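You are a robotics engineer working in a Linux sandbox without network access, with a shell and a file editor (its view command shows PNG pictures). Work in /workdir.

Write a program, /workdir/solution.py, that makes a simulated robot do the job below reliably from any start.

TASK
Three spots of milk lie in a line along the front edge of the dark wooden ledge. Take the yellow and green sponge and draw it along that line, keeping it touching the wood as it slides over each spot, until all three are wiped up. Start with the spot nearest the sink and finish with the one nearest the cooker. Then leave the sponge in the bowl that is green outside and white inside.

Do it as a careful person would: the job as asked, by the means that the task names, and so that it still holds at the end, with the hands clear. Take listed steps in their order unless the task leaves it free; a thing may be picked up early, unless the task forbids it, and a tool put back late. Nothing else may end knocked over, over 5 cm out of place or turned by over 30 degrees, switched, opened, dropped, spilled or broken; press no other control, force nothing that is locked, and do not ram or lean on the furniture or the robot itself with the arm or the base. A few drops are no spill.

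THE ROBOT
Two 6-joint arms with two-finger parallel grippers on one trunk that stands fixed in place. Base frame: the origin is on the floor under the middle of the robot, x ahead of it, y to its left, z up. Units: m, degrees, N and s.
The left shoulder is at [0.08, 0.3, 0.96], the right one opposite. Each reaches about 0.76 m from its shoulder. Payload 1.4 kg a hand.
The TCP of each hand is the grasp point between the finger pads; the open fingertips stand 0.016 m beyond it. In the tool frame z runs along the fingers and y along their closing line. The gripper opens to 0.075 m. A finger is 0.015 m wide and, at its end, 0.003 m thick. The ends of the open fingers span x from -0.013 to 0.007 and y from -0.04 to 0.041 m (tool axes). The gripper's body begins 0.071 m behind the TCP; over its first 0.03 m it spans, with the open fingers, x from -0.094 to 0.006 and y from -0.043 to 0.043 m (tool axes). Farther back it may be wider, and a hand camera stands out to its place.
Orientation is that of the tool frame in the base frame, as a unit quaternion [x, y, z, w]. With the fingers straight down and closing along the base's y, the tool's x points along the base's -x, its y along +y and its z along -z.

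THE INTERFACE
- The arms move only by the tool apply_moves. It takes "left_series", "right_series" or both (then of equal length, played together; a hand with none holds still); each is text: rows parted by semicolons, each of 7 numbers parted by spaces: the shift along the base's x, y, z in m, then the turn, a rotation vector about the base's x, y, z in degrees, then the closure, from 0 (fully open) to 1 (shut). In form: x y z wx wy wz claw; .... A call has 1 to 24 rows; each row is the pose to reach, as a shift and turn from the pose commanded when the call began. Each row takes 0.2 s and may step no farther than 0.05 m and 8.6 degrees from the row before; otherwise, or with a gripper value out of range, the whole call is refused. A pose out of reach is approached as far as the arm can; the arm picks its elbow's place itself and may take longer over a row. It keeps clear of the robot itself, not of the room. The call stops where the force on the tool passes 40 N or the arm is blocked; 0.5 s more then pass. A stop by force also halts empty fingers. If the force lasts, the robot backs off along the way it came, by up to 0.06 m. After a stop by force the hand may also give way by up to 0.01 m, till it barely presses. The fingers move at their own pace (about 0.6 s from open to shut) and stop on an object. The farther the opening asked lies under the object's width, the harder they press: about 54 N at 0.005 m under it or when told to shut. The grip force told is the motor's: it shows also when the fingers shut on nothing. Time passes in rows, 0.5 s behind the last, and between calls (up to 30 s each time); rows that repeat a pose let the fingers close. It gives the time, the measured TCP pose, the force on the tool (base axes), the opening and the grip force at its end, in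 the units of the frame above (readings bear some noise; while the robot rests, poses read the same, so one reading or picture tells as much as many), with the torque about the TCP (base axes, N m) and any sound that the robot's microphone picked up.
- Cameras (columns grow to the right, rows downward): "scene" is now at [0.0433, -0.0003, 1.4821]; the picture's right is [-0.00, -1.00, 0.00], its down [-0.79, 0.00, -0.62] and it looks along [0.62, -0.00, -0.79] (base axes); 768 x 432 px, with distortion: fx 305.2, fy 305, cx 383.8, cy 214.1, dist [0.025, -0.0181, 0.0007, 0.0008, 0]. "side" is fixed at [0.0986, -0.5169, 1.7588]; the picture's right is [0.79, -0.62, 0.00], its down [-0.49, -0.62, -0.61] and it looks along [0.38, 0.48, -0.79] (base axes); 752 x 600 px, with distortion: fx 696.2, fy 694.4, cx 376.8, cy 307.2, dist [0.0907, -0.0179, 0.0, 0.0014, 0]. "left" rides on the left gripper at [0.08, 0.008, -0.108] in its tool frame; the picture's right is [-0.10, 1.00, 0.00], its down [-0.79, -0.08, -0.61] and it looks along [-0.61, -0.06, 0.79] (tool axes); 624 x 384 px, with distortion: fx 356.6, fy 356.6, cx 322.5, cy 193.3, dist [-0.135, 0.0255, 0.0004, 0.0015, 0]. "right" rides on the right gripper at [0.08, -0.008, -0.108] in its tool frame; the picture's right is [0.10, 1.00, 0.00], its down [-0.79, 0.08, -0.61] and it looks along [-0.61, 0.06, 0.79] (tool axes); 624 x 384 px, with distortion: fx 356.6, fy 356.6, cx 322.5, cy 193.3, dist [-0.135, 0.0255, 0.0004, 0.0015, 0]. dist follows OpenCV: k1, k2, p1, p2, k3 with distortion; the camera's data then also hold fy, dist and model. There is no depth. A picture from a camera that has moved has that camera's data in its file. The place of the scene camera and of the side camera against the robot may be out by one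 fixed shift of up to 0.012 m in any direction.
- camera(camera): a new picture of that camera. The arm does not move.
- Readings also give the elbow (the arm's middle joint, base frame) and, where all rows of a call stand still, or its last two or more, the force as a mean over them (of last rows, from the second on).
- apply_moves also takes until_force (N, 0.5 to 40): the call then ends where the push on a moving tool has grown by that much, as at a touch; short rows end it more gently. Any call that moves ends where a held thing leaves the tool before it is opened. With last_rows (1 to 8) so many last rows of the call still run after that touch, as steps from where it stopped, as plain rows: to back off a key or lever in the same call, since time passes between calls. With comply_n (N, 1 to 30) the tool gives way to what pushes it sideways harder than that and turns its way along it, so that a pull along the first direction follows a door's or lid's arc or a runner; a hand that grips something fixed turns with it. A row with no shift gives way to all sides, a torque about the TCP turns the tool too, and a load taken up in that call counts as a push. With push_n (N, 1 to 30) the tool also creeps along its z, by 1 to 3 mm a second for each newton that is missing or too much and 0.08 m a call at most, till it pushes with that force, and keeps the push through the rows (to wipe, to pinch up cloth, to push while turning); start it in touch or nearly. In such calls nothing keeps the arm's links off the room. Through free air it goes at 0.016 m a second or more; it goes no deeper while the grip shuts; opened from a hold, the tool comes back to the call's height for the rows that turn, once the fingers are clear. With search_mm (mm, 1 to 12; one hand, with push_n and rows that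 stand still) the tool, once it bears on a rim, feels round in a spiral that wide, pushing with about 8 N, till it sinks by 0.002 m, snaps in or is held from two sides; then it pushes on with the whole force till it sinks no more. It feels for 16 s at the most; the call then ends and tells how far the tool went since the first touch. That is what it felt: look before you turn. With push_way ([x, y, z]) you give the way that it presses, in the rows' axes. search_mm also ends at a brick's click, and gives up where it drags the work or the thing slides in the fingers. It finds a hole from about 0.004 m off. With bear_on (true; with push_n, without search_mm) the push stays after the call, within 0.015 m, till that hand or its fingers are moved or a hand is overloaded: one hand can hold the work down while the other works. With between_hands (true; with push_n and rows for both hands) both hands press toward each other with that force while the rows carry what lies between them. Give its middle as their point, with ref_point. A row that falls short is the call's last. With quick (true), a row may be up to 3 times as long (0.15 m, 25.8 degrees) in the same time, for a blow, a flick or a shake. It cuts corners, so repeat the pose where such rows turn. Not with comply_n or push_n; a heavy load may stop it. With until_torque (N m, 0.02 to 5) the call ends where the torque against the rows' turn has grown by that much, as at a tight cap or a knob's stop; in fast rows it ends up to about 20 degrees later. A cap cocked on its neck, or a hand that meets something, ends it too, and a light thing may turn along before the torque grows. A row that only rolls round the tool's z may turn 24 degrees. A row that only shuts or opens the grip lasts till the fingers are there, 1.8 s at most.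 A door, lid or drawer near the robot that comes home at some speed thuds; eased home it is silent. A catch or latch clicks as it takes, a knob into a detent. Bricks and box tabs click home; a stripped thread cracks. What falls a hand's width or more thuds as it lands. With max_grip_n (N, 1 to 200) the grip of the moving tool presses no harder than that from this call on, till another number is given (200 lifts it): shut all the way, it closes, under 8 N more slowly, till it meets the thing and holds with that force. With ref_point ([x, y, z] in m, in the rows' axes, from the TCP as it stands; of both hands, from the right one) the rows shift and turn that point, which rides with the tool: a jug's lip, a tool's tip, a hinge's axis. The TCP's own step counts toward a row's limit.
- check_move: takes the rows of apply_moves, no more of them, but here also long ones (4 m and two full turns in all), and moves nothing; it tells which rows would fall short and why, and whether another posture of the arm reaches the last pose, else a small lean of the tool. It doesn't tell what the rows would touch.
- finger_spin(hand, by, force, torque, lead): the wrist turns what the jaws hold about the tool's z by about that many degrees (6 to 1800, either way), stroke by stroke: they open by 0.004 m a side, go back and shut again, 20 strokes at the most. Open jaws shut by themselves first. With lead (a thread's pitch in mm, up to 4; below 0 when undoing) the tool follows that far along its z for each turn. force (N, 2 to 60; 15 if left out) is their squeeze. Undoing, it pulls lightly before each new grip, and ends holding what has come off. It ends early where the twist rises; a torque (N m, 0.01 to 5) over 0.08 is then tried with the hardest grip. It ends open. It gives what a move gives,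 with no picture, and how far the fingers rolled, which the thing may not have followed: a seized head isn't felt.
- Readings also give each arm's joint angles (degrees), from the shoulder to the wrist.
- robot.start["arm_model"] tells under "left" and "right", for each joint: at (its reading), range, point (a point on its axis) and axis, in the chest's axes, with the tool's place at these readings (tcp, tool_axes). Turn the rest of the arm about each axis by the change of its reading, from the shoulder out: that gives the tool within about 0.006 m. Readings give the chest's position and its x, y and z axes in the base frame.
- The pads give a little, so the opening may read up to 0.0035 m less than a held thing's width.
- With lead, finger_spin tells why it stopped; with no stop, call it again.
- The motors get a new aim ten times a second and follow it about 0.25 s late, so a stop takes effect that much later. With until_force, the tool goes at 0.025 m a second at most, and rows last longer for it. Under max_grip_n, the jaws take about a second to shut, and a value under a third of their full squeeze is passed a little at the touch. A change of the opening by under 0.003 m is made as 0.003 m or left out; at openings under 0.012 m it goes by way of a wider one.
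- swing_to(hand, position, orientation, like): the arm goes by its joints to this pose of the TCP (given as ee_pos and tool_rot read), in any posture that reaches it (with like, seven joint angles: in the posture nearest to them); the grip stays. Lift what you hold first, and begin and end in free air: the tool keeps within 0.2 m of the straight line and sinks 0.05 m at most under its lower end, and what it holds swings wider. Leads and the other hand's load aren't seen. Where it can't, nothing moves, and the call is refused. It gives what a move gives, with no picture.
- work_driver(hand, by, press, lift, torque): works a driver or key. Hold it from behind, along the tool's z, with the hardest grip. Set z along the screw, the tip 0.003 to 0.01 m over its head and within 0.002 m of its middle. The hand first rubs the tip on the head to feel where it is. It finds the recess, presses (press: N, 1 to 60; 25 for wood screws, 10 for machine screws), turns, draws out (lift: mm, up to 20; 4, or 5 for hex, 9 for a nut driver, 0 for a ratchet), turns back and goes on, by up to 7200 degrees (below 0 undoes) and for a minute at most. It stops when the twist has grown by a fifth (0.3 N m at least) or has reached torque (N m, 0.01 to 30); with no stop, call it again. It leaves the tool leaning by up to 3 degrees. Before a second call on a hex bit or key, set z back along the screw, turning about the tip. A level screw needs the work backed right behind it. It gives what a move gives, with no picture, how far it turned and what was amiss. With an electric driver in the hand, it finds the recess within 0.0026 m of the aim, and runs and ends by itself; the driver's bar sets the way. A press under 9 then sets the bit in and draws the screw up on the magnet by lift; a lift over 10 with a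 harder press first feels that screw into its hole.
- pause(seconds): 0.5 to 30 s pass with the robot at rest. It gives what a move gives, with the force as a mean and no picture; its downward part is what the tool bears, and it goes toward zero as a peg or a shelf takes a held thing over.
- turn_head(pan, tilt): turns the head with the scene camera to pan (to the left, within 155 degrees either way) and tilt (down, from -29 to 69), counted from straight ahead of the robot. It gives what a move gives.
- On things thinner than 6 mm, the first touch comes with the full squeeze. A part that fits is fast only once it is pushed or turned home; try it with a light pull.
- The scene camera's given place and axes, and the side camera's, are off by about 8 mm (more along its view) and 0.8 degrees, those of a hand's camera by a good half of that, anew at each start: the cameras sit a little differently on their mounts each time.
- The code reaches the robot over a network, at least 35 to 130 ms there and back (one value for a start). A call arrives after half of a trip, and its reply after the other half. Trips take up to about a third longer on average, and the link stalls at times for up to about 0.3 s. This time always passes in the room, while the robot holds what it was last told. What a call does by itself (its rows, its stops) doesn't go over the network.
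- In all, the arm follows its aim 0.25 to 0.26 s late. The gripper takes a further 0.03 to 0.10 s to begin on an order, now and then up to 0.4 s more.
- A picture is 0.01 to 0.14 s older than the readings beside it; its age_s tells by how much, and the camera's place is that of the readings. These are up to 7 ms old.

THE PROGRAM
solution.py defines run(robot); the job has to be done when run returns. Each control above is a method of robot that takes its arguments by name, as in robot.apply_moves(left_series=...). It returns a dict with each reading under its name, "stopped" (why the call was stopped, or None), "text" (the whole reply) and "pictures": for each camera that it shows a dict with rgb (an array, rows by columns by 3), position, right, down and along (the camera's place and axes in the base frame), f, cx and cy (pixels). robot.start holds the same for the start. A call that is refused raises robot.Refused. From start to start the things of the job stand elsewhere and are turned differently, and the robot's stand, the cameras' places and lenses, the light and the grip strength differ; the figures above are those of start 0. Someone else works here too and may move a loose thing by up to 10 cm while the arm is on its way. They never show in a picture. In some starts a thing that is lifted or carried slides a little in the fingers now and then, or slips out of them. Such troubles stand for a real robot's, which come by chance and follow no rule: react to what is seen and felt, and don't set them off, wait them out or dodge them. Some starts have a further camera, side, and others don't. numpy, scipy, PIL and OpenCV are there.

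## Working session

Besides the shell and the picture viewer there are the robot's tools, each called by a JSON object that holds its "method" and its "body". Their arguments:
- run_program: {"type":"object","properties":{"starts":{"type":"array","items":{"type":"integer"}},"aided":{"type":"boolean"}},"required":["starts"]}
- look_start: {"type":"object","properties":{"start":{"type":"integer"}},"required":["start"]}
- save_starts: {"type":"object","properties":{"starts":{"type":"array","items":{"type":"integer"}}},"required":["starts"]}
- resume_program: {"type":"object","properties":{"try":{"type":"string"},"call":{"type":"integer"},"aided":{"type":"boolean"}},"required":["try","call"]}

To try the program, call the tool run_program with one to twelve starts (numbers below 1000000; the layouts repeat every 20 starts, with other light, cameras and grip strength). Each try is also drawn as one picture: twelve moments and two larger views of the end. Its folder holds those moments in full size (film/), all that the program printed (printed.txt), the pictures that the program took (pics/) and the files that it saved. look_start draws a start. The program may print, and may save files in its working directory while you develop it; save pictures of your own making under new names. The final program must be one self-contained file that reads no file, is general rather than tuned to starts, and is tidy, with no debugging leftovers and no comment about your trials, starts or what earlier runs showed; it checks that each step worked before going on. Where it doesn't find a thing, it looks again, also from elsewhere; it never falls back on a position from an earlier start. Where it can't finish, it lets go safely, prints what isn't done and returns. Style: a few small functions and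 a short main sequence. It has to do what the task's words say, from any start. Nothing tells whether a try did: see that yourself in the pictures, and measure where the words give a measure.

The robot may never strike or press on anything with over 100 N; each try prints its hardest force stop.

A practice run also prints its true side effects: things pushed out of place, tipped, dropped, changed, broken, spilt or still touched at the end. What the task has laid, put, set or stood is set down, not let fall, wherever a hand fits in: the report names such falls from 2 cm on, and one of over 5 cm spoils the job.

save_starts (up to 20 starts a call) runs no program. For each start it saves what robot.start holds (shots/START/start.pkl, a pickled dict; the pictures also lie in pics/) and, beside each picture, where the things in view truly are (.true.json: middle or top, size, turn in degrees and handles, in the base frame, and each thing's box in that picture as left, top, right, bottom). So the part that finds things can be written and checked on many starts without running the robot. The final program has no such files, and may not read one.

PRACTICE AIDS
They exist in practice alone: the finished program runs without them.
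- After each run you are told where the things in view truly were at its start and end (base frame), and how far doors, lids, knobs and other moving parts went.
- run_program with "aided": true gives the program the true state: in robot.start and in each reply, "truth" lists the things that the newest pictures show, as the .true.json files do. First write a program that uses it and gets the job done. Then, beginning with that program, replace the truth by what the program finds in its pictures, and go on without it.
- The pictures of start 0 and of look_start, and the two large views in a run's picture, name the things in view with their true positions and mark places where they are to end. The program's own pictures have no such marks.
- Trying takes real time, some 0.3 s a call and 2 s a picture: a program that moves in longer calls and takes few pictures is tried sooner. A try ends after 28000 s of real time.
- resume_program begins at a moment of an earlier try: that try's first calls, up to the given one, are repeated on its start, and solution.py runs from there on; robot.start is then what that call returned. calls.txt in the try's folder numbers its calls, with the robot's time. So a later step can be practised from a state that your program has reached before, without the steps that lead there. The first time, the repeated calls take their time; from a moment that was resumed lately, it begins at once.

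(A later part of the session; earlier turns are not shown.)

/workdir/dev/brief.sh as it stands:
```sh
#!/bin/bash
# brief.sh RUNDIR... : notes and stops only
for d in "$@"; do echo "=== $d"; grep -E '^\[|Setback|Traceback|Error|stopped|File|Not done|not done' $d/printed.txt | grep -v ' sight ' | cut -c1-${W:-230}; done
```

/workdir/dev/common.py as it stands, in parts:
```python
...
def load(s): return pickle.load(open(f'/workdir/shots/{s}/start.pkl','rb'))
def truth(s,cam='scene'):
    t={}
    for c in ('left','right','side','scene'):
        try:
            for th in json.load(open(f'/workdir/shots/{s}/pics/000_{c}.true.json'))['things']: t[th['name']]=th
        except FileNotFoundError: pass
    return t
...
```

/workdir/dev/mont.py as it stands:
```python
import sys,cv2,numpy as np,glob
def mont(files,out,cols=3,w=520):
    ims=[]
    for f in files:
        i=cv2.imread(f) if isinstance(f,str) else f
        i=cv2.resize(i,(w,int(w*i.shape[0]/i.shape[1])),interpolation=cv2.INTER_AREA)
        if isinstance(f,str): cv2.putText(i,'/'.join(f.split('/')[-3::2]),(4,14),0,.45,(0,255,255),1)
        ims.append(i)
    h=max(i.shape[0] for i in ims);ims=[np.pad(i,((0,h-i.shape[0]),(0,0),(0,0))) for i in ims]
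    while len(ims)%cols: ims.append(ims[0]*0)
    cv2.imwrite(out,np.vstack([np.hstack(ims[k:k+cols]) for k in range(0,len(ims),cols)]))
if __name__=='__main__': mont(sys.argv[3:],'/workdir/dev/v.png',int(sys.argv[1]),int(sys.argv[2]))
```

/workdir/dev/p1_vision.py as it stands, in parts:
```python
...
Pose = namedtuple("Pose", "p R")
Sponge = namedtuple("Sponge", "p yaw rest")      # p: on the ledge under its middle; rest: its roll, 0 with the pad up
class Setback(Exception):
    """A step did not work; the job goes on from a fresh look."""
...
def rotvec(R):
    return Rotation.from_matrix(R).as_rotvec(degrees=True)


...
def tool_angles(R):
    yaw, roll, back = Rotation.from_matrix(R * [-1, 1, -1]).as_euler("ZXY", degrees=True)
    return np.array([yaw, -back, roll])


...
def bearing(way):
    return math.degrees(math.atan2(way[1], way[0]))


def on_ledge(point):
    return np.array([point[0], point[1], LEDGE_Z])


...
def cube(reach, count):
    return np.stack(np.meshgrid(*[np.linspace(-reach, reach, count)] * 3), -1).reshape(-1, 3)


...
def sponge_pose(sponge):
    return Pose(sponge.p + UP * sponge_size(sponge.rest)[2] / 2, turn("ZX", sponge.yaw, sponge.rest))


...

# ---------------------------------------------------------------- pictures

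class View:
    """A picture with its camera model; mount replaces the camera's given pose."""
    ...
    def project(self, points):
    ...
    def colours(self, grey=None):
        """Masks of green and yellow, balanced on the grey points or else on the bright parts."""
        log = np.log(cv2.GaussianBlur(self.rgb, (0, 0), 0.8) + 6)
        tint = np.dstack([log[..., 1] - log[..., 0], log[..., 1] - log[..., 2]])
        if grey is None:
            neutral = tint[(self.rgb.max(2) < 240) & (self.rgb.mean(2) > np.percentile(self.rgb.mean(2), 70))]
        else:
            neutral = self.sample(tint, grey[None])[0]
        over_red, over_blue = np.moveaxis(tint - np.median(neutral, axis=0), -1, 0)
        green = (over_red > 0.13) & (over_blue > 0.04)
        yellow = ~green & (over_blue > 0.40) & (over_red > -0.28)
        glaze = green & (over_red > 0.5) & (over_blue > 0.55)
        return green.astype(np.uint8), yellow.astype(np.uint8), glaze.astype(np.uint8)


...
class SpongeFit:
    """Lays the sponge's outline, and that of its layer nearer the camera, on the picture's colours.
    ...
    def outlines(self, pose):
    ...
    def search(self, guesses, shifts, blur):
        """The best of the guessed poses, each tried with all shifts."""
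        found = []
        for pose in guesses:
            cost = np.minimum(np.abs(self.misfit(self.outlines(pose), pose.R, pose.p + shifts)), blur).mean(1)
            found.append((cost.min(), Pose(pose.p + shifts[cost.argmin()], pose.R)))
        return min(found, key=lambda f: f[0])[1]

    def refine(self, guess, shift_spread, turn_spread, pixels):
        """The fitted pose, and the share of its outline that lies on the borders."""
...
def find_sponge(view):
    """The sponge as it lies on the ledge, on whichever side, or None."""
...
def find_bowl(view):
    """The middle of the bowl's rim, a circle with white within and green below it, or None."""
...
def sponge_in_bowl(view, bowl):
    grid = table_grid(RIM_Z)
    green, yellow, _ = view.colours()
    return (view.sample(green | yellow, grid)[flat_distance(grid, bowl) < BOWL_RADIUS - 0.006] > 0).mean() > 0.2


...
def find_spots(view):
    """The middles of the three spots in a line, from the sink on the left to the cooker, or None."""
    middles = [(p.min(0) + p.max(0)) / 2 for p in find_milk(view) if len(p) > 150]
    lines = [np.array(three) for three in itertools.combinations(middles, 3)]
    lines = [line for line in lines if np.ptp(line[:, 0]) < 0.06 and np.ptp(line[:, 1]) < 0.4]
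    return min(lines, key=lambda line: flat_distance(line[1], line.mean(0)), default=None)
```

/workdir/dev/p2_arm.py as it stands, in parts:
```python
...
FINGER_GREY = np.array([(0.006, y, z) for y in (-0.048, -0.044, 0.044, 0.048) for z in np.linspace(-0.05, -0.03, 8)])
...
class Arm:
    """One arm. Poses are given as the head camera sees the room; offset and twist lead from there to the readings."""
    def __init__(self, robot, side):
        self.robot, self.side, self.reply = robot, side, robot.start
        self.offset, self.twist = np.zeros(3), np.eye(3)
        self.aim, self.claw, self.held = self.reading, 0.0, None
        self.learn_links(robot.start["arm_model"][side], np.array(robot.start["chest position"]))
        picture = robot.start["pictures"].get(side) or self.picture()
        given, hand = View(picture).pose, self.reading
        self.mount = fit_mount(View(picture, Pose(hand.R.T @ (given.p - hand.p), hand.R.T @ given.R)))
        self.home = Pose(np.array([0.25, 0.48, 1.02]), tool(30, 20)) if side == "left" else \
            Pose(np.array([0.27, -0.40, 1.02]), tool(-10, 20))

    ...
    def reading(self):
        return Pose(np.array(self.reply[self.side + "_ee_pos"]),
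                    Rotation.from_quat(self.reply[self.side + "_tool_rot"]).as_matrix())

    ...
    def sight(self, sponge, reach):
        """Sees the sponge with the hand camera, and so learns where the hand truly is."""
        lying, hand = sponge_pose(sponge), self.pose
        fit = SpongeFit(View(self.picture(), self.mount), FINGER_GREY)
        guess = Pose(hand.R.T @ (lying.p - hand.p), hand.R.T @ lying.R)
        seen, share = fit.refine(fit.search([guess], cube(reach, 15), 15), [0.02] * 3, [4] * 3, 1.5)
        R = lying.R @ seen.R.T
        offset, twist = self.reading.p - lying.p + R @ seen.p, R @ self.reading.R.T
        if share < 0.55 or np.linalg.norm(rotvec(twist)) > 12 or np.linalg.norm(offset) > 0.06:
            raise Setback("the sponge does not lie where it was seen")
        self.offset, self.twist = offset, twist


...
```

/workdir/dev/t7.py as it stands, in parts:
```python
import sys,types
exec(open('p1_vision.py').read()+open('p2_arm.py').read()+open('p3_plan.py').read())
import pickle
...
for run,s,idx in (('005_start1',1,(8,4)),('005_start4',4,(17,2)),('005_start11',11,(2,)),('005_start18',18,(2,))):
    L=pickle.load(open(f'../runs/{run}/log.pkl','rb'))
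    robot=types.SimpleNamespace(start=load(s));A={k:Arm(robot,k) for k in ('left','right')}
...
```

View /workdir/dev/v.png

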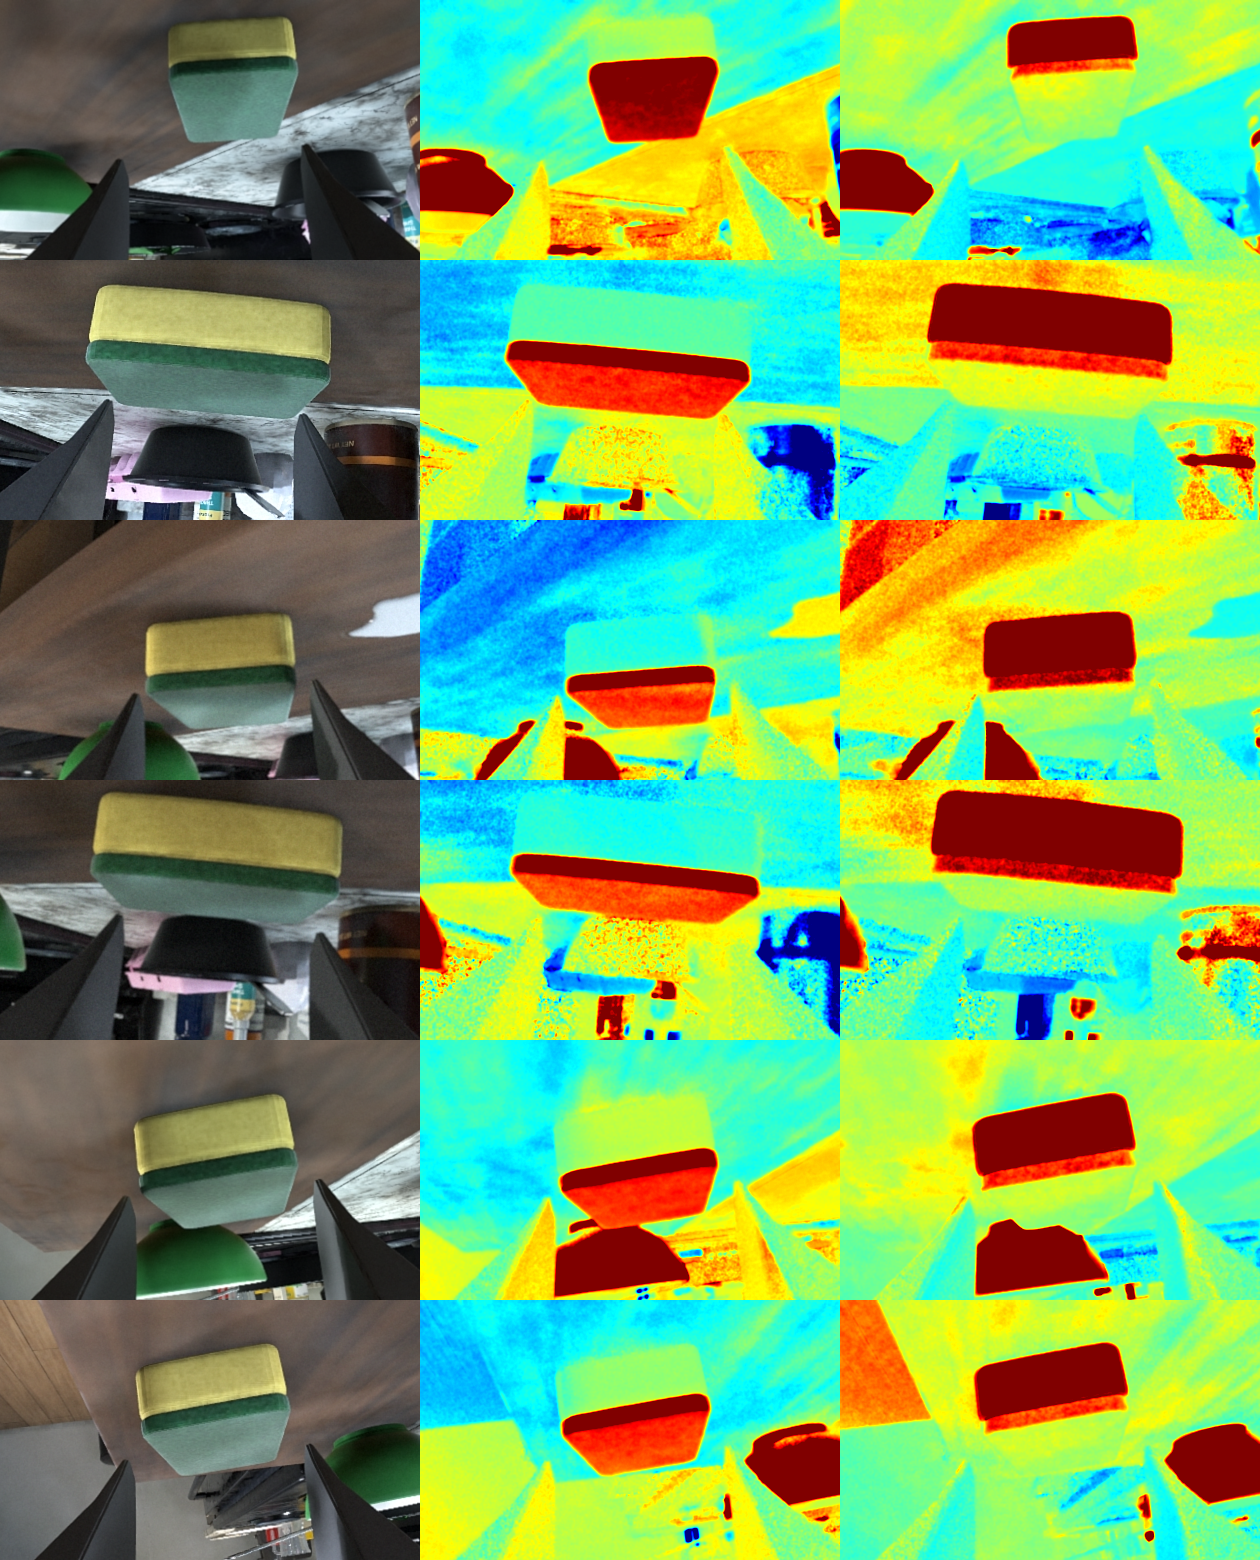

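```bash
cd /workdir/dev; python - <<'EOF'
s=open('p1_vision.py').read()
s=s.replace("green = (over_red > 0.13) & (over_blue > 0.04)","green = (over_red > 0.13) & (over_red + over_blue > 0.17)")
open('p1_vision.py','w').write(s)
s=open('p2_arm.py').read()
s=s.replace("guess = Pose(hand.R.T @ (lying.p - hand.p), hand.R.T @ lying.R)","guess = Pose(hand.R.T @ (lying.p - hand.p), self.reading.R.T @ lying.R)")
s=s.replace('''            raise Setback("the sponge does not lie where it was seen")''','''            self.offset, self.twist = np.zeros(3), np.eye(3)
            raise Setback("the sponge does not lie where it was seen")''')
open('p2_arm.py','w').write(s)
EOF
cat > t8.py <<'EOF'
# offline check of the hand-camera fit: t8.py RUNDIR...
import sys,types,pickle,re,glob
exec(open('p1_vision.py').read()+open('p2_arm.py').read()+open('p3_plan.py').read())
from mont import mont
from common import load
from multiprocessing import Pool
def one(run):
    s=int(re.search(r'start(\d+)',run).group(1));out=[]
    L=pickle.load(open(f'{run}/log.pkl','rb'))
    start=load(s) if not isinstance(L[0],dict) else L.pop(0)
    robot=types.SimpleNamespace(start=start);A={k:Arm(robot,k) for k in ('left','right')}
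    nominal={}
    for k,a in A.items():
        g=View(start['pictures'][k]).pose;h=a.reading;nominal[k]=Pose(h.R.T@(g.p-h.p),h.R.T@g.R)
    for i,(n,cam,r) in enumerate(L):
        if cam not in A: continue
        t=[t for t in r.get('truth') or [] if t['name']=='sponge']
        if not t: continue
        t=t[0];c=np.array(t['corners'])[:,:2];e=sorted([c[1]-c[0],c[2]-c[1]],key=lambda v:-np.linalg.norm(v))[0]
        if abs(t['top_z']-.942)>.0005: continue
        p=r['pictures'][cam];g=View(p).pose;R=g.R@nominal[cam].R.T;hand=Pose(g.p-R@nominal[cam].p,R)
        lying=sponge_pose(Sponge(on_ledge(t['centre']),bearing(e),0))
        v=View(p,A[cam].mount);fit=SpongeFit(v,FINGER_GREY)
        guess=Pose(hand.R.T@(lying.p-hand.p),hand.R.T@lying.R)
        seen,share=fit.refine(fit.search([guess],cube(.035,15),15),[0.02]*3,[4]*3,1.5)
        R=lying.R@seen.R.T;off=hand.p-lying.p+R@seen.p;tw=rotvec(R@hand.R.T)
        im=p['rgb'][...,::-1].copy();cs,_=cv2.findContours(fit.mask,cv2.RETR_LIST,cv2.CHAIN_APPROX_NONE);cv2.drawContours(im,cs,-1,(255,128,0),1)
        for o,_ in fit.outlines(seen):
            for u in v.project(o@seen.R.T+seen.p): cv2.circle(im,tuple(np.round(u).astype(int)),1,(0,0,255),-1)
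        im=im[:260,110:530].copy();cv2.putText(im,f'{s}/{i} {share:.2f}',(4,16),0,.5,(0,255,255),1)
        out.append((share,f'{s:3d} {i:2d} {cam[0]} share {share:.2f} off {(off*1000).round(1)} twist {tw.round(1)} ang {tool_angles(hand.R).round()}',im))
    return out
if __name__=='__main__':
    np.set_printoptions(suppress=True)
    quiet='-q' in sys.argv
    res=[x for o in Pool(4).map(one,[a for a in sys.argv[1:] if a!='-q']) for x in o]
    if not quiet: print('\n'.join(x[1] for x in res))
    res.sort(key=lambda x:x[0]);print(len(res),np.percentile([x[0] for x in res],[0,5,25,50]).round(2))
    if quiet: print('\n'.join(x[1] for x in res[:9]))
    mont([x[2] for x in res[:9]],'v.png',3,420)
EOF
nproc; time python t8.py ../runs/005_start*
```

```text
2
  1  1 r share 0.91 off [  8.9   4.3 -12.5] twist [ 2.7 -3.9 -1. ] ang [ 84.  30. -13.]
  1  3 r share 1.00 off [ 16.4  -9.9 -15. ] twist [ 3.3 -5.1 -1. ] ang [-5. 41. -3.]
  1  4 r share 1.00 off [ 15.5 -11.2 -14.1] twist [ 3.  -5.3 -0.7] ang [-5. 40. -4.]
  1  6 r share 0.95 off [ 11.8   0.2 -15.6] twist [ 2.7 -2.7 -2. ] ang [50. 42.  0.]
  1  8 l share 1.00 off [ 11.2  -3.  -10.1] twist [-2.  -1.6  2.5] ang [-45.  38.   0.]
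  1 10 l share 1.00 off [10.8 -3.4 -9.8] twist [-1.9 -1.6  2.4] ang [-46.  38.   0.]
  1 12 l share 0.98 off [ 10.3  -2.1 -10.1] twist [-2.5 -1.2  2.5] ang [-42.  35.   3.]
  1 14 l share 0.99 off [10.3 -2.3 -9.8] twist [-2.5 -1.1  2.4] ang [-42.  36.   3.]
  1 16 l share 1.00 off [ 10.9  -2.8 -10.1] twist [-2.5 -1.3  2.4] ang [-42.  36.   3.]
  1 18 l share 0.99 off [10.5 -2.5 -9.8] twist [-2.5 -1.3  2.5] ang [-42.  35.   3.]
  1 20 l share 0.99 off [ 10.4  -2.4 -10. ] twist [-2.5 -1.1  2.5] ang [-42.  35.   3.]
  1 22 l share 1.00 off [10.4 -1.9 -9.7] twist [-2.4 -1.1  2.4] ang [-42.  36.   3.]
  1 24 l share 0.99 off [10.1 -2.2 -9.7] twist [-2.5 -1.2  2.6] ang [-42.  35.   3.]
  1 26 l share 0.99 off [ 10.2  -2.4 -10. ] twist [-2.6 -1.1  2.5] ang [-42.  36.   3.]
 11  1 l share 0.91 off [ -0.6 -18.   10.1] twist [2.1 2.4 1.4] ang [-68.  46.   5.]
 11  2 l share 0.92 off [ -1.  -18.3  11.3] twist [2.9 2.3 1.8] ang [-72.  47.   6.]
 11 10 r share 0.97 off [9.5 6.3 1.7] twist [-2.1  2.6  0.3] ang [-19.  34.   0.]
 11 11 r share 0.96 off [8.3 5.6 3.5] twist [-2.   2.3  0.8] ang [-21.  36.   4.]
 18  1 l share 1.00 off [  0.1 -18.3   9.6] twist [2.1 2.7 3.7] ang [-76.  45.   6.]
 18  2 l share 1.00 off [ -1.1 -17.3  10.5] twist [2.6 2.5 3.3] ang [-79.  48.   7.]
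 18  3 l share 1.00 off [ -1.  -17.9   4.6] twist [2.7 2.3 3.3] ang [-82.  42.   5.]
 18 11 r share 1.00 off [ 9.9  0.8 -2.2] twist [-0.4 -1.8 -0.4] ang [ 9. 42.  1.]
 18 12 r share 0.96 off [ 9.7 -0.9 -2.2] twist [-0.1 -1.7  0.5] ang [ 9. 41.  0.]
  4  1 r share 0.92 off [10.7  1.8  1.5] twist [-2.3  1.   0.8] ang [-15.  52.   0.]
  4  2 r share 0.90 off [ 9.9 -1.1  2. ] twist [-2.7  1.   0.9] ang [-17.  52.   2.]
  4  3 r share 0.96 off [10.5  0.8  1.5] twist [-2.   1.3  1.9] ang [-18.  43.   2.]
  4  4 r share 0.89 off [9.4 2.8 3.3] twist [-2.5  1.   1.8] ang [-17.  51.   2.]
  4  6 r share 0.86 off [ 8.7 -4.4 -2.6] twist [-2.1  2.6  1.7] ang [-42.  48.   3.]
  4  8 r share 0.84 off [ 4.4 10.5 -1.3] twist [ 1.  -0.2  0.9] ang [58. 43.  7.]
  4  9 r share 1.00 off [ 4.   7.2 -1.3] twist [0.6 0.  1.4] ang [60. 41.  0.]
  4 10 r share 1.00 off [ 3.5  9.1 -1.3] twist [0.7 0.1 1.3] ang [59. 40. -1.]
  4 11 r share 1.00 off [ 3.6  8.3 -1.2] twist [0.6 0.  1.3] ang [59. 41. -0.]
  4 14 l share 1.00 off [ 9.  -5.8 -1.5] twist [-0.2 -1.6  0.8] ang [-27.  42.   0.]
  4 16 l share 0.99 off [ 8.2 -5.8 -1.3] twist [-0.1 -1.5  0.8] ang [-31.  41.  -2.]
  4 17 l share 1.00 off [ 8.  -4.6 -0.4] twist [-0.1 -1.5  0.1] ang [-31.  40.  -2.]
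  4 19 l share 0.96 off [ 8.  -5.6 -0.9] twist [-0.1 -1.4  0.8] ang [-31.  41.  -2.]
  4 20 l share 0.98 off [ 7.1 -6.2 -1.3] twist [-0.2 -1.4  0.4] ang [-31.  41.  -2.]
  4 22 l share 0.99 off [ 8.6 -6.1 -1.2] twist [-0.  -1.6  0.9] ang [-31.  41.  -2.]
  4 23 l share 0.96 off [ 9.1 -4.2 -1.3] twist [-0.2 -1.3  0.3] ang [-32.  40.  -2.]
  4 24 l share 0.98 off [ 8.5 -4.8 -1. ] twist [-0.2 -1.3  0. ] ang [-36.  39.  -4.]
  4 26 l share 0.94 off [ 8.4 -7.3 -2. ] twist [-0.1 -1.2  0.9] ang [-35.  39.  -4.]
  4 27 l share 0.99 off [ 8.1 -6.6 -0.9] twist [-0.5 -1.7  0.5] ang [-30.  44.  -1.]
  4 35 r share 0.97 off [ 8.7  5.7 -0.3] twist [-2.2  0.5  1.6] ang [-5. 38. -3.]
  4 36 r share 0.97 off [8.9 3.3 0.3] twist [-2.3  0.4  1.9] ang [-5. 37.  1.]
  4 37 r share 0.96 off [8.8 3.3 0.4] twist [-2.3  0.5  2. ] ang [-6. 37.  1.]
45 [0.84 0.89 0.96 0.99]
real	0m4.784s
user	0m7.123s
sys	0m1.097s
```

View /workdir/dev/v.png

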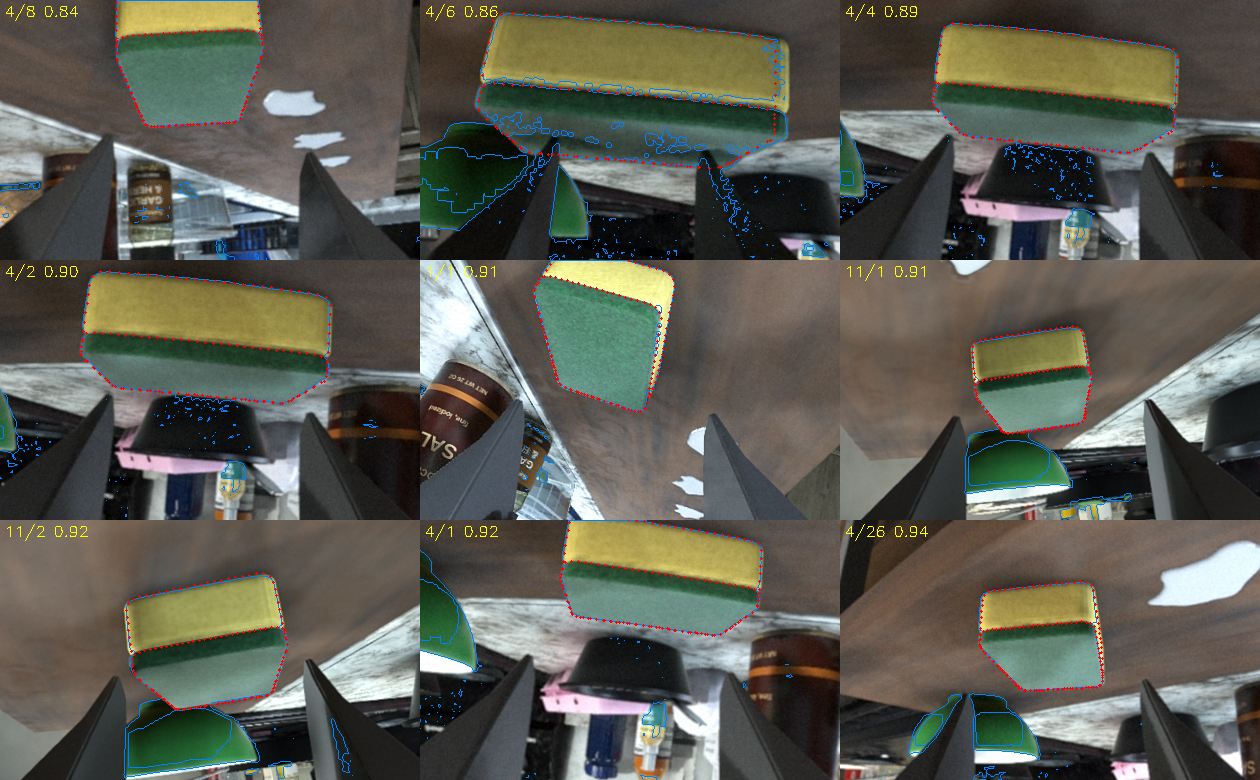

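```bash
cd /workdir; head -32 runs/005_start18/printed.txt | cut -c1-200; W=170 dev/brief.sh runs/005_start11 runs/005_start18 | grep -v -E 'scene|fetch'; cd dev; cat > t9.py <<'EOF'
# head-camera detections on saved starts
import sys
exec(open('p1_vision.py').read())
from common import load,truth
from multiprocessing import Pool
def one(s):
    v=View(load(s)['pictures']['scene']);t=truth(s);sp=find_sponge(v);b=find_bowl(v);ts=t['sponge'];tb=t['cereal bowl']
    c=np.array(ts['corners'])[:,:2];e=sorted([c[1]-c[0],c[2]-c[1]],key=lambda v:-np.linalg.norm(v))[0]
    es=None if sp is None else ((sp.p-ts['centre'])[:2]*1000).round()
    eb=None if b is None else ((b-tb['centre'])[:2]*1000).round()
    spots=find_spots(v)
    return f"{s} sponge {es} yaw {None if sp is None else round((sp.yaw-bearing(e)+90)%180-90)} rest {sp and sp.rest} bowl {eb} inbowl {b is not None and sponge_in_bowl(v,b)} spots {None if spots is None else spots[:,:2].round(3).tolist()}"
if __name__=='__main__': print('\n'.join(Pool(2).map(one,eval(sys.argv[1]))))
EOF
python t9.py 'range(20)'
```

```text
         #1 l rows=10 t=3.5 p=[0.2493, 0.48, 1.0187] ang=[30.1 20.   0.2] F=[0.6, -1.6, -1.0] w=0.075 gf=0.0  
         #2 r rows=7 t=5.5 p=[0.2695, -0.399, 1.0167] ang=[-10.   19.3  -0.2] F=[0.8, 2.0, -4.0] w=0.075 gf=0.0  
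         #4 pic 0 scene sponge [0.51, -0.151, 0.926] yaw -76 top 0.942 bowl [0.678, -0.261, 0.944]
[   6.7] scene sponge=Sponge(p=array([ 0.5189, -0.1474,  0.91  ]), yaw=103.56285610996065, rest=0) bowl=[ 0.689 -0.258  0.978] spots=[[0.54, 0.293], [0.543, 0.172], [0.541, 0.051]] milk=3
[   6.7] fetch left 3.553 Held(ang=[-0. 45.  5.] p=[-0.024   0.      0.0252] yaw=-76 rest=0) (3.102, right, Held(ang=[-0. 18. 14.] p=[-0.004   0.      0.0293] yaw=-76 rest=0), [ 0.5313 -0.08    0.91  
         #5 l rows=20 t=12.5 p=[0.4823, -0.0676, 1.0002] ang=[-75.7  45.4   5.6] F=[-6.1, 3.9, -3.6] w=0.075 gf=0.0  
         #6 pic 1 left sponge [0.51, -0.151, 0.926] yaw -76 top 0.942 bowl [0.678, -0.261, 0.944]
[  12.5] sight offset [ -8.8 -21.8   8.8] twist [2.1 2.5 3. ] share 1.000 left pose=[ 0.4911 -0.0458  0.9914] ang=[-72.9  42.7   3.8] lag=[2.4 4.1 6. ] F=[-6.1, 3.9, -3.6] w=0.075 gf=0.0
         #7 l rows=4 t=14.3 p=[0.4957, -0.1111, 0.982] ang=[-78.8  47.7   7.1] F=[7.4, -5.4, 3.8] w=0.075 gf=0.1  
         #8 l rows=2 t=15.3 p=[0.4933, -0.1136, 0.9729] ang=[-79.1  47.3   6.9] F=[1.2, -1.4, 1.2] w=0.075 gf=0.0  
         #9 l rows=2 t=16.3 p=[0.4929, -0.1134, 0.9756] ang=[-79.1  47.4   6.9] F=[-2.0, 1.3, -1.0] w=0.075 gf=0.1  
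         #10 l rows=2 t=17.3 p=[0.4932, -0.114, 0.9822] ang=[-79.   47.8   7.2] F=[-4.9, 4.5, -3.8] w=0.075 gf=0.1  
         #11 pic 2 left sponge [0.51, -0.151, 0.926] yaw -76 top 0.942 bowl [0.678, -0.261, 0.944]
[  17.3] sight offset [ -5.3 -24.7   9.9] twist [-2.6 -0.1  7.2] share 0.636 left pose=[ 0.4985 -0.0893  0.9723] ang=[-71.5  50.3   6.5] lag=[0.7 1.5 0.7] F=[-4.9, 4.5, -3.8] w=0.075 gf=0.1
         #12 l rows=2 t=18.7 p=[0.4991, -0.1167, 0.994] ang=[-81.8  45.6   7.3] F=[-5.1, 4.0, 0.8] w=0.075 gf=0.0  
         #13 l rows=2 t=19.7 p=[0.4959, -0.1146, 0.9517] ang=[-82.1  42.9   4.8] F=[11.2, -9.0, 3.3] w=0.075 gf=0.0  
         #14 l rows=2 t=20.5 p=[0.4972, -0.1155, 0.9963] ang=[-81.8  45.6   7.2] F=[-3.5, 3.2, -0.3] w=0.075 gf=0.1  
         #15 l rows=2 t=21.5 p=[0.4921, -0.1123, 0.9489] ang=[-82.2  42.    4. ] F=[11.1, -8.4, 2.7] w=0.075 gf=0.2  
         #16 pic 3 left sponge [0.509, -0.151, 0.926] yaw -76 top 0.942 bowl [0.678, -0.261, 0.944]
[  21.5] sight offset [-10.6 -20.3  -0.7] twist [1.9 1.1 3.9] share 0.936 left pose=[ 0.5027 -0.092   0.9496] ang=[-78.5  39.9   3.2] lag=[ -4.2   6.1 -25.3] F=[11.1, -8.4, 2.7] w=0.075 gf=0.2
         #17 l rows=5 t=23.3 p=[0.5039, -0.1363, 0.9428] ang=[-78.   49.6   6.5] F=[6.2, -2.0, 8.2] w=0.075 gf=0.0  
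         #18 l rows=2 t=24.3 p=[0.5044, -0.1412, 0.9424] ang=[-77.8  50.2   6.8] F=[-0.7, 3.3, 2.9] w=0.075 gf=0.5  
         #19 l rows=2 t=25.3 p=[0.5051, -0.1458, 0.9423] ang=[-77.6  50.8   7.2] F=[-2.8, 5.2, 5.8] w=0.075 gf=0.1  
         #20 l rows=1 t=26.5 p=[0.5035, -0.1531, 0.9415] ang=[-77.9  51.5   7.5] F=[1.6, 1.1, 5.3] w=0.0416 gf=8.5  
         #21 l rows=5 t=28.1 p=[0.4756, -0.1225, 0.9477] ang=[-78.8  47.9   5.7] F=[7.4, -6.4, 1.1] w=0.0414 gf=7.3  
         #22 pic 4 scene sponge [0.48, -0.129, 0.928] yaw -77 top 0.948 bowl [0.678, -0.261, 0.944]
[  28.1] align None
[  28.1] lane 0.095 0
         #23 l rows=10 t=31.0 p=[0.5989, 0.0024, 0.9599] ang=[-29.3  49.2   4.1] F=[-12.1, 7.3, -3.3] w=0.0414 gf=6.9  
         #24 l rows=15 t=34.6 p=[0.5013, 0.3575, 0.9514] ang=[-2.3 46.8  3.3] F=[5.0, -1.0, 0.4] w=0.0414 gf=7.8  
         #25 l rows=2 t=35.6 p=[0.5025, 0.3578, 0.9441] ang=[-2.2 47.9  3.5] F=[2.2, 0.1, 0.4] w=0.0414 gf=7.3  
         #26 l rows=2 t=36.6 p=[0.5022, 0.3577, 0.945] ang=[-2.4 47.6  3.4] F=[-3.7, -2.1, -1.3] w=0.0414 gf=7.9  
=== runs/005_start11
[  23.0] align None
[  23.0] lane 0.095 0
[  31.0] align [-0.0199 -0.0169 -0.    ]
[  40.6] depth 0.013 0
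[  43.0] stroke left pose=[0.4675 0.2671 0.9311] ang=[ 0.9 46.9  6.3] lag=[3.5 9.1 8.9] F=[-0.9, 3.3, 1.1] w=0.0424 gf=7.1
[  43.0] align None
[  46.6] stroke left pose=[0.4728 0.1414 0.9312] ang=[ 0.8 46.8  5.7] lag=[4.8 7.4 9.1] F=[-4.4, 4.6, 0.9] w=0.0424 gf=7.4
[  46.6] align None
[  50.1] stroke left pose=[0.4726 0.0153 0.9314] ang=[ 0.7 46.4  5.5] lag=[4.6 7.3 9.2] F=[-4.1, 6.3, 0.4] w=0.0422 gf=7.4
[  50.1] align [ 0.0176  0.0161 -0.    ]
[  52.4] stroke left pose=[ 0.473  -0.053   0.9319] ang=[ 0.5 46.2  5.5] lag=[3.9 6.9 9.5] F=[-6.1, 9.8, -2.5] w=0.0422 gf=6.9
[  52.4] align None
[  54.3] hand over 3.153 [ 0.4807 -0.04    0.91  ] -20.000
[  81.2] align [-0.0037 -0.0047 -0.    ]
[  81.2] bowl None [ 0.57  -0.305  0.978]
[  86.8] align [ 0.0138  0.0045 -0.    ]
[  86.8] bowl over [ 0.568 -0.303  0.978] [ 0.57  -0.305  0.978]
[  92.0] down right pose=[ 0.5665 -0.3046  0.9575] ang=[-0.7 33.6 -0.1] lag=[ 0.5  0.4 -2.7] F=[8.7, -0.5, 1.9] w=0.0424 gf=7.9
=== runs/005_start18
[  28.1] align None
[  28.1] lane 0.095 0
[  38.6] align [-0.015  -0.0397  0.    ]
[  44.0] depth 0.006 0
[  46.4] stroke left pose=[0.5264 0.3087 0.9383] ang=[ 3.1 50.5  7.6] lag=[10.4 15.7  9.1] F=[4.6, 2.2, 2.7] w=0.0416 gf=8.5
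[  46.4] align None
[  49.8] stroke left pose=[0.5243 0.184  0.9367] ang=[ 2.9 50.   6.6] lag=[ 5.3 12.   7.4] F=[-7.5, 4.7, 1.8] w=0.0414 gf=8.2
[  49.8] align None
[  53.2] stroke left pose=[0.5224 0.063  0.9356] ang=[ 3.  49.6  6.1] lag=[ 5.4 12.   7.9] F=[-3.3, 4.9, 1.2] w=0.0414 gf=7.9
[  53.2] align None
[  55.5] stroke left pose=[ 0.5222 -0.0042  0.9353] ang=[ 3.  49.5  6.1] lag=[ 4.9 12.8  8.7] F=[-3.8, 5.9, 1.7] w=0.0414 gf=8.0
[  55.5] align None
[  57.3] hand over 4.273 [0.5313 0.02   0.91  ] 10.000
         #63 r rows=1 t=86.8 p=[0.5358, 0.0432, 0.9313] ang=[ 8.7 41.1  0.6] F=[0.0, 0.0, -0.3] w=0.0422 gf=7.1 stopped in row 1 (right hand): the held thing left the too
[  88.2] align [ 0.0018 -0.0034 -0.    ]
[  88.2] bowl [ 0.688 -0.257  0.978] [ 0.688 -0.261  0.978]
[  94.9] align [-0.0001  0.008   0.    ]
[  94.9] bowl over [ 0.689 -0.259  0.978] [ 0.688 -0.257  0.978]
[ 102.2] down right pose=[ 0.686  -0.2572  0.9569] ang=[ 3.7 57.1 -0.1] lag=[ 3.5  0.2 -1.5] F=[12.1, 0.4, 1.8] w=0.0424 gf=8.1
0 sponge [-12.  -0.] yaw 0 rest 0 bowl [-11.   2.] inbowl False spots [[0.471, 0.241], [0.472, 0.12], [0.471, -0.001]]
1 sponge [ 8. -9.] yaw -1 rest 0 bowl [ 10. -15.] inbowl False spots None
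2 sponge [-9. 10.] yaw 0 rest 0 bowl [-4. 10.] inbowl False spots [[0.476, 0.356], [0.476, 0.234], [0.474, 0.111]]
3 sponge [-4.  2.] yaw 0 rest 0 bowl [-2.  1.] inbowl False spots [[0.428, 0.345], [0.429, 0.224], [0.427, 0.102]]
4 sponge [13.  9.] yaw 0 rest 0 bowl [15.  4.] inbowl False spots [[0.539, 0.262], [0.541, 0.137], [0.539, 0.011]]
5 sponge [-17.   7.] yaw 1 rest 0 bowl [-13.   3.] inbowl False spots [[0.468, 0.311], [0.468, 0.187], [0.465, 0.06]]
6 sponge [-3. -3.] yaw -1 rest 0 bowl [ 1. -1.] inbowl False spots [[0.484, 0.295], [0.484, 0.172], [0.481, 0.049]]
7 sponge [-19.   2.] yaw -2 rest 0 bowl [-20.   3.] inbowl False spots [[0.465, 0.35], [0.468, 0.231], [0.464, 0.106]]
8 sponge [-11.   1.] yaw 0 rest 0 bowl [-10.  -1.] inbowl False spots [[0.53, 0.299], [0.528, 0.177], [0.525, 0.052]]
9 sponge [-18.   4.] yaw 1 rest 0 bowl [-17.   2.] inbowl False spots None
10 sponge [25. 14.] yaw 1 rest 0 bowl [27. 13.] inbowl False spots [[0.557, 0.361], [0.557, 0.239], [0.556, 0.115]]
11 sponge [11.  5.] yaw 1 rest 0 bowl [18.  1.] inbowl False spots [[0.483, 0.255], [0.487, 0.132], [0.488, 0.006]]
12 sponge [ 9. -4.] yaw 1 rest 0 bowl [11. -8.] inbowl False spots [[0.489, 0.294], [0.49, 0.171], [0.488, 0.047]]
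13 sponge [ 7. 14.] yaw -2 rest 0 bowl [ 6. 15.] inbowl False spots [[0.495, 0.312], [0.494, 0.188], [0.491, 0.065]]
14 sponge [16.  4.] yaw -1 rest 0 bowl [16. -1.] inbowl False spots [[0.5, 0.31], [0.501, 0.185], [0.498, 0.058]]
15 sponge [-8.  4.] yaw 0 rest 0 bowl [-3.  1.] inbowl False spots None
16 sponge [-4. -3.] yaw -2 rest 0 bowl [-1. -5.] inbowl False spots [[0.531, 0.239], [0.532, 0.118], [0.529, -0.003]]
17 sponge [ 7. -1.] yaw 0 rest 0 bowl [10. -6.] inbowl False spots [[0.487, 0.303], [0.491, 0.179], [0.488, 0.054]]
18 sponge [10.  3.] yaw -1 rest 180 bowl [15.  2.] inbowl False spots [[0.546, 0.295], [0.546, 0.174], [0.545, 0.051]]
19 sponge [ -7. -10.] yaw 0 rest 0 bowl [-5. -9.] inbowl False spots [[0.473, 0.288], [0.475, 0.166], [0.473, 0.043]]
```

```bash
cd /workdir/dev; cat > t10.py <<'EOF'
# crops of head pictures round the true sponge: t10.py RUN:idx,idx ...
import sys,pickle
exec(open('p1_vision.py').read())
from mont import mont
ims=[]
for a in sys.argv[1:]:
    run,idx=a.split(':');L=pickle.load(open(f'../runs/{run}/log.pkl','rb'))
    if isinstance(L[0],dict): L.pop(0)
    for i in map(int,idx.split(',')):
        r=L[i][2];p=r['pictures']['scene'];v=View(p);t=[t for t in r['truth'] if t['name']=='sponge']
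        u=v.project(np.array(t[0]['centre'] if t else [.5,.15,.92])).astype(int)
        g,y,gl=v.colours();im=p['rgb'][...,::-1].copy()
        im=cv2.resize(im,None,fx=3,fy=3,interpolation=cv2.INTER_CUBIC)
        for m,c in ((g,(255,0,0)),(y,(0,0,255))):
            cs,_=cv2.findContours(cv2.resize(m,None,fx=3,fy=3,interpolation=cv2.INTER_NEAREST),cv2.RETR_LIST,cv2.CHAIN_APPROX_NONE);cv2.drawContours(im,cs,-1,c,1)
        im=im[max(u[1]*3-150,0):u[1]*3+150,max(u[0]*3-160,0):u[0]*3+160].copy();cv2.putText(im,f'{run} {i}',(4,16),0,.5,(0,255,255),1);ims.append(im)
mont(ims,'v.png',4,320)
EOF
grep -h 'pic .* scene' ../runs/005_start11/printed.txt | cut -c1-90; python t10.py 005_start11:3,4,5,6,7,8 005_start18:0,4,5,6,7,8
```

```text
         #4 pic 0 scene sponge [0.539, -0.12, 0.926] yaw -69 top 0.942 bowl [0.548, -0.305
         #16 pic 3 scene sponge [0.517, -0.1, 0.944] yaw -71 top 0.963 bowl [0.548, -0.305
         #21 pic 4 scene sponge [0.461, 0.316, 0.943] yaw 0 top 0.962 bowl [0.548, -0.305,
         #32 pic 5 scene sponge [0.487, 0.263, 0.927] yaw 0 top 0.943 bowl [0.548, -0.305,
         #34 pic 6 scene sponge [0.494, 0.142, 0.927] yaw -1 top 0.943 bowl [0.548, -0.305
         #36 pic 7 scene sponge [0.496, 0.019, 0.927] yaw -1 top 0.943 bowl [0.548, -0.305
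         #38 pic 8 scene sponge [0.498, -0.049, 0.927] yaw -1 top 0.944 bowl [0.548, -0.30
         #48 pic 9 scene sponge [0.48, -0.037, 0.926] yaw -21 top 0.942 bowl [0.548, -0.30
         #58 pic 12 scene sponge [0.458, -0.055, 0.948] yaw -21 top 0.967 bowl [0.548, -0.
         #59 pic 13 scene sponge [0.458, -0.055, 0.948] yaw -21 top 0.967 bowl [0.548, -0.
         #63 pic 14 scene sponge [0.561, -0.303, 1.011] yaw -3 top 1.03 bowl [0.548, -0.30
         #64 pic 15 scene sponge [0.561, -0.303, 1.012] yaw -3 top 1.03 bowl [0.548, -0.30
         #72 pic 16 scene sponge [0.547, -0.306, 0.951] yaw -2 top 0.969 bowl [0.548, -0.3
```

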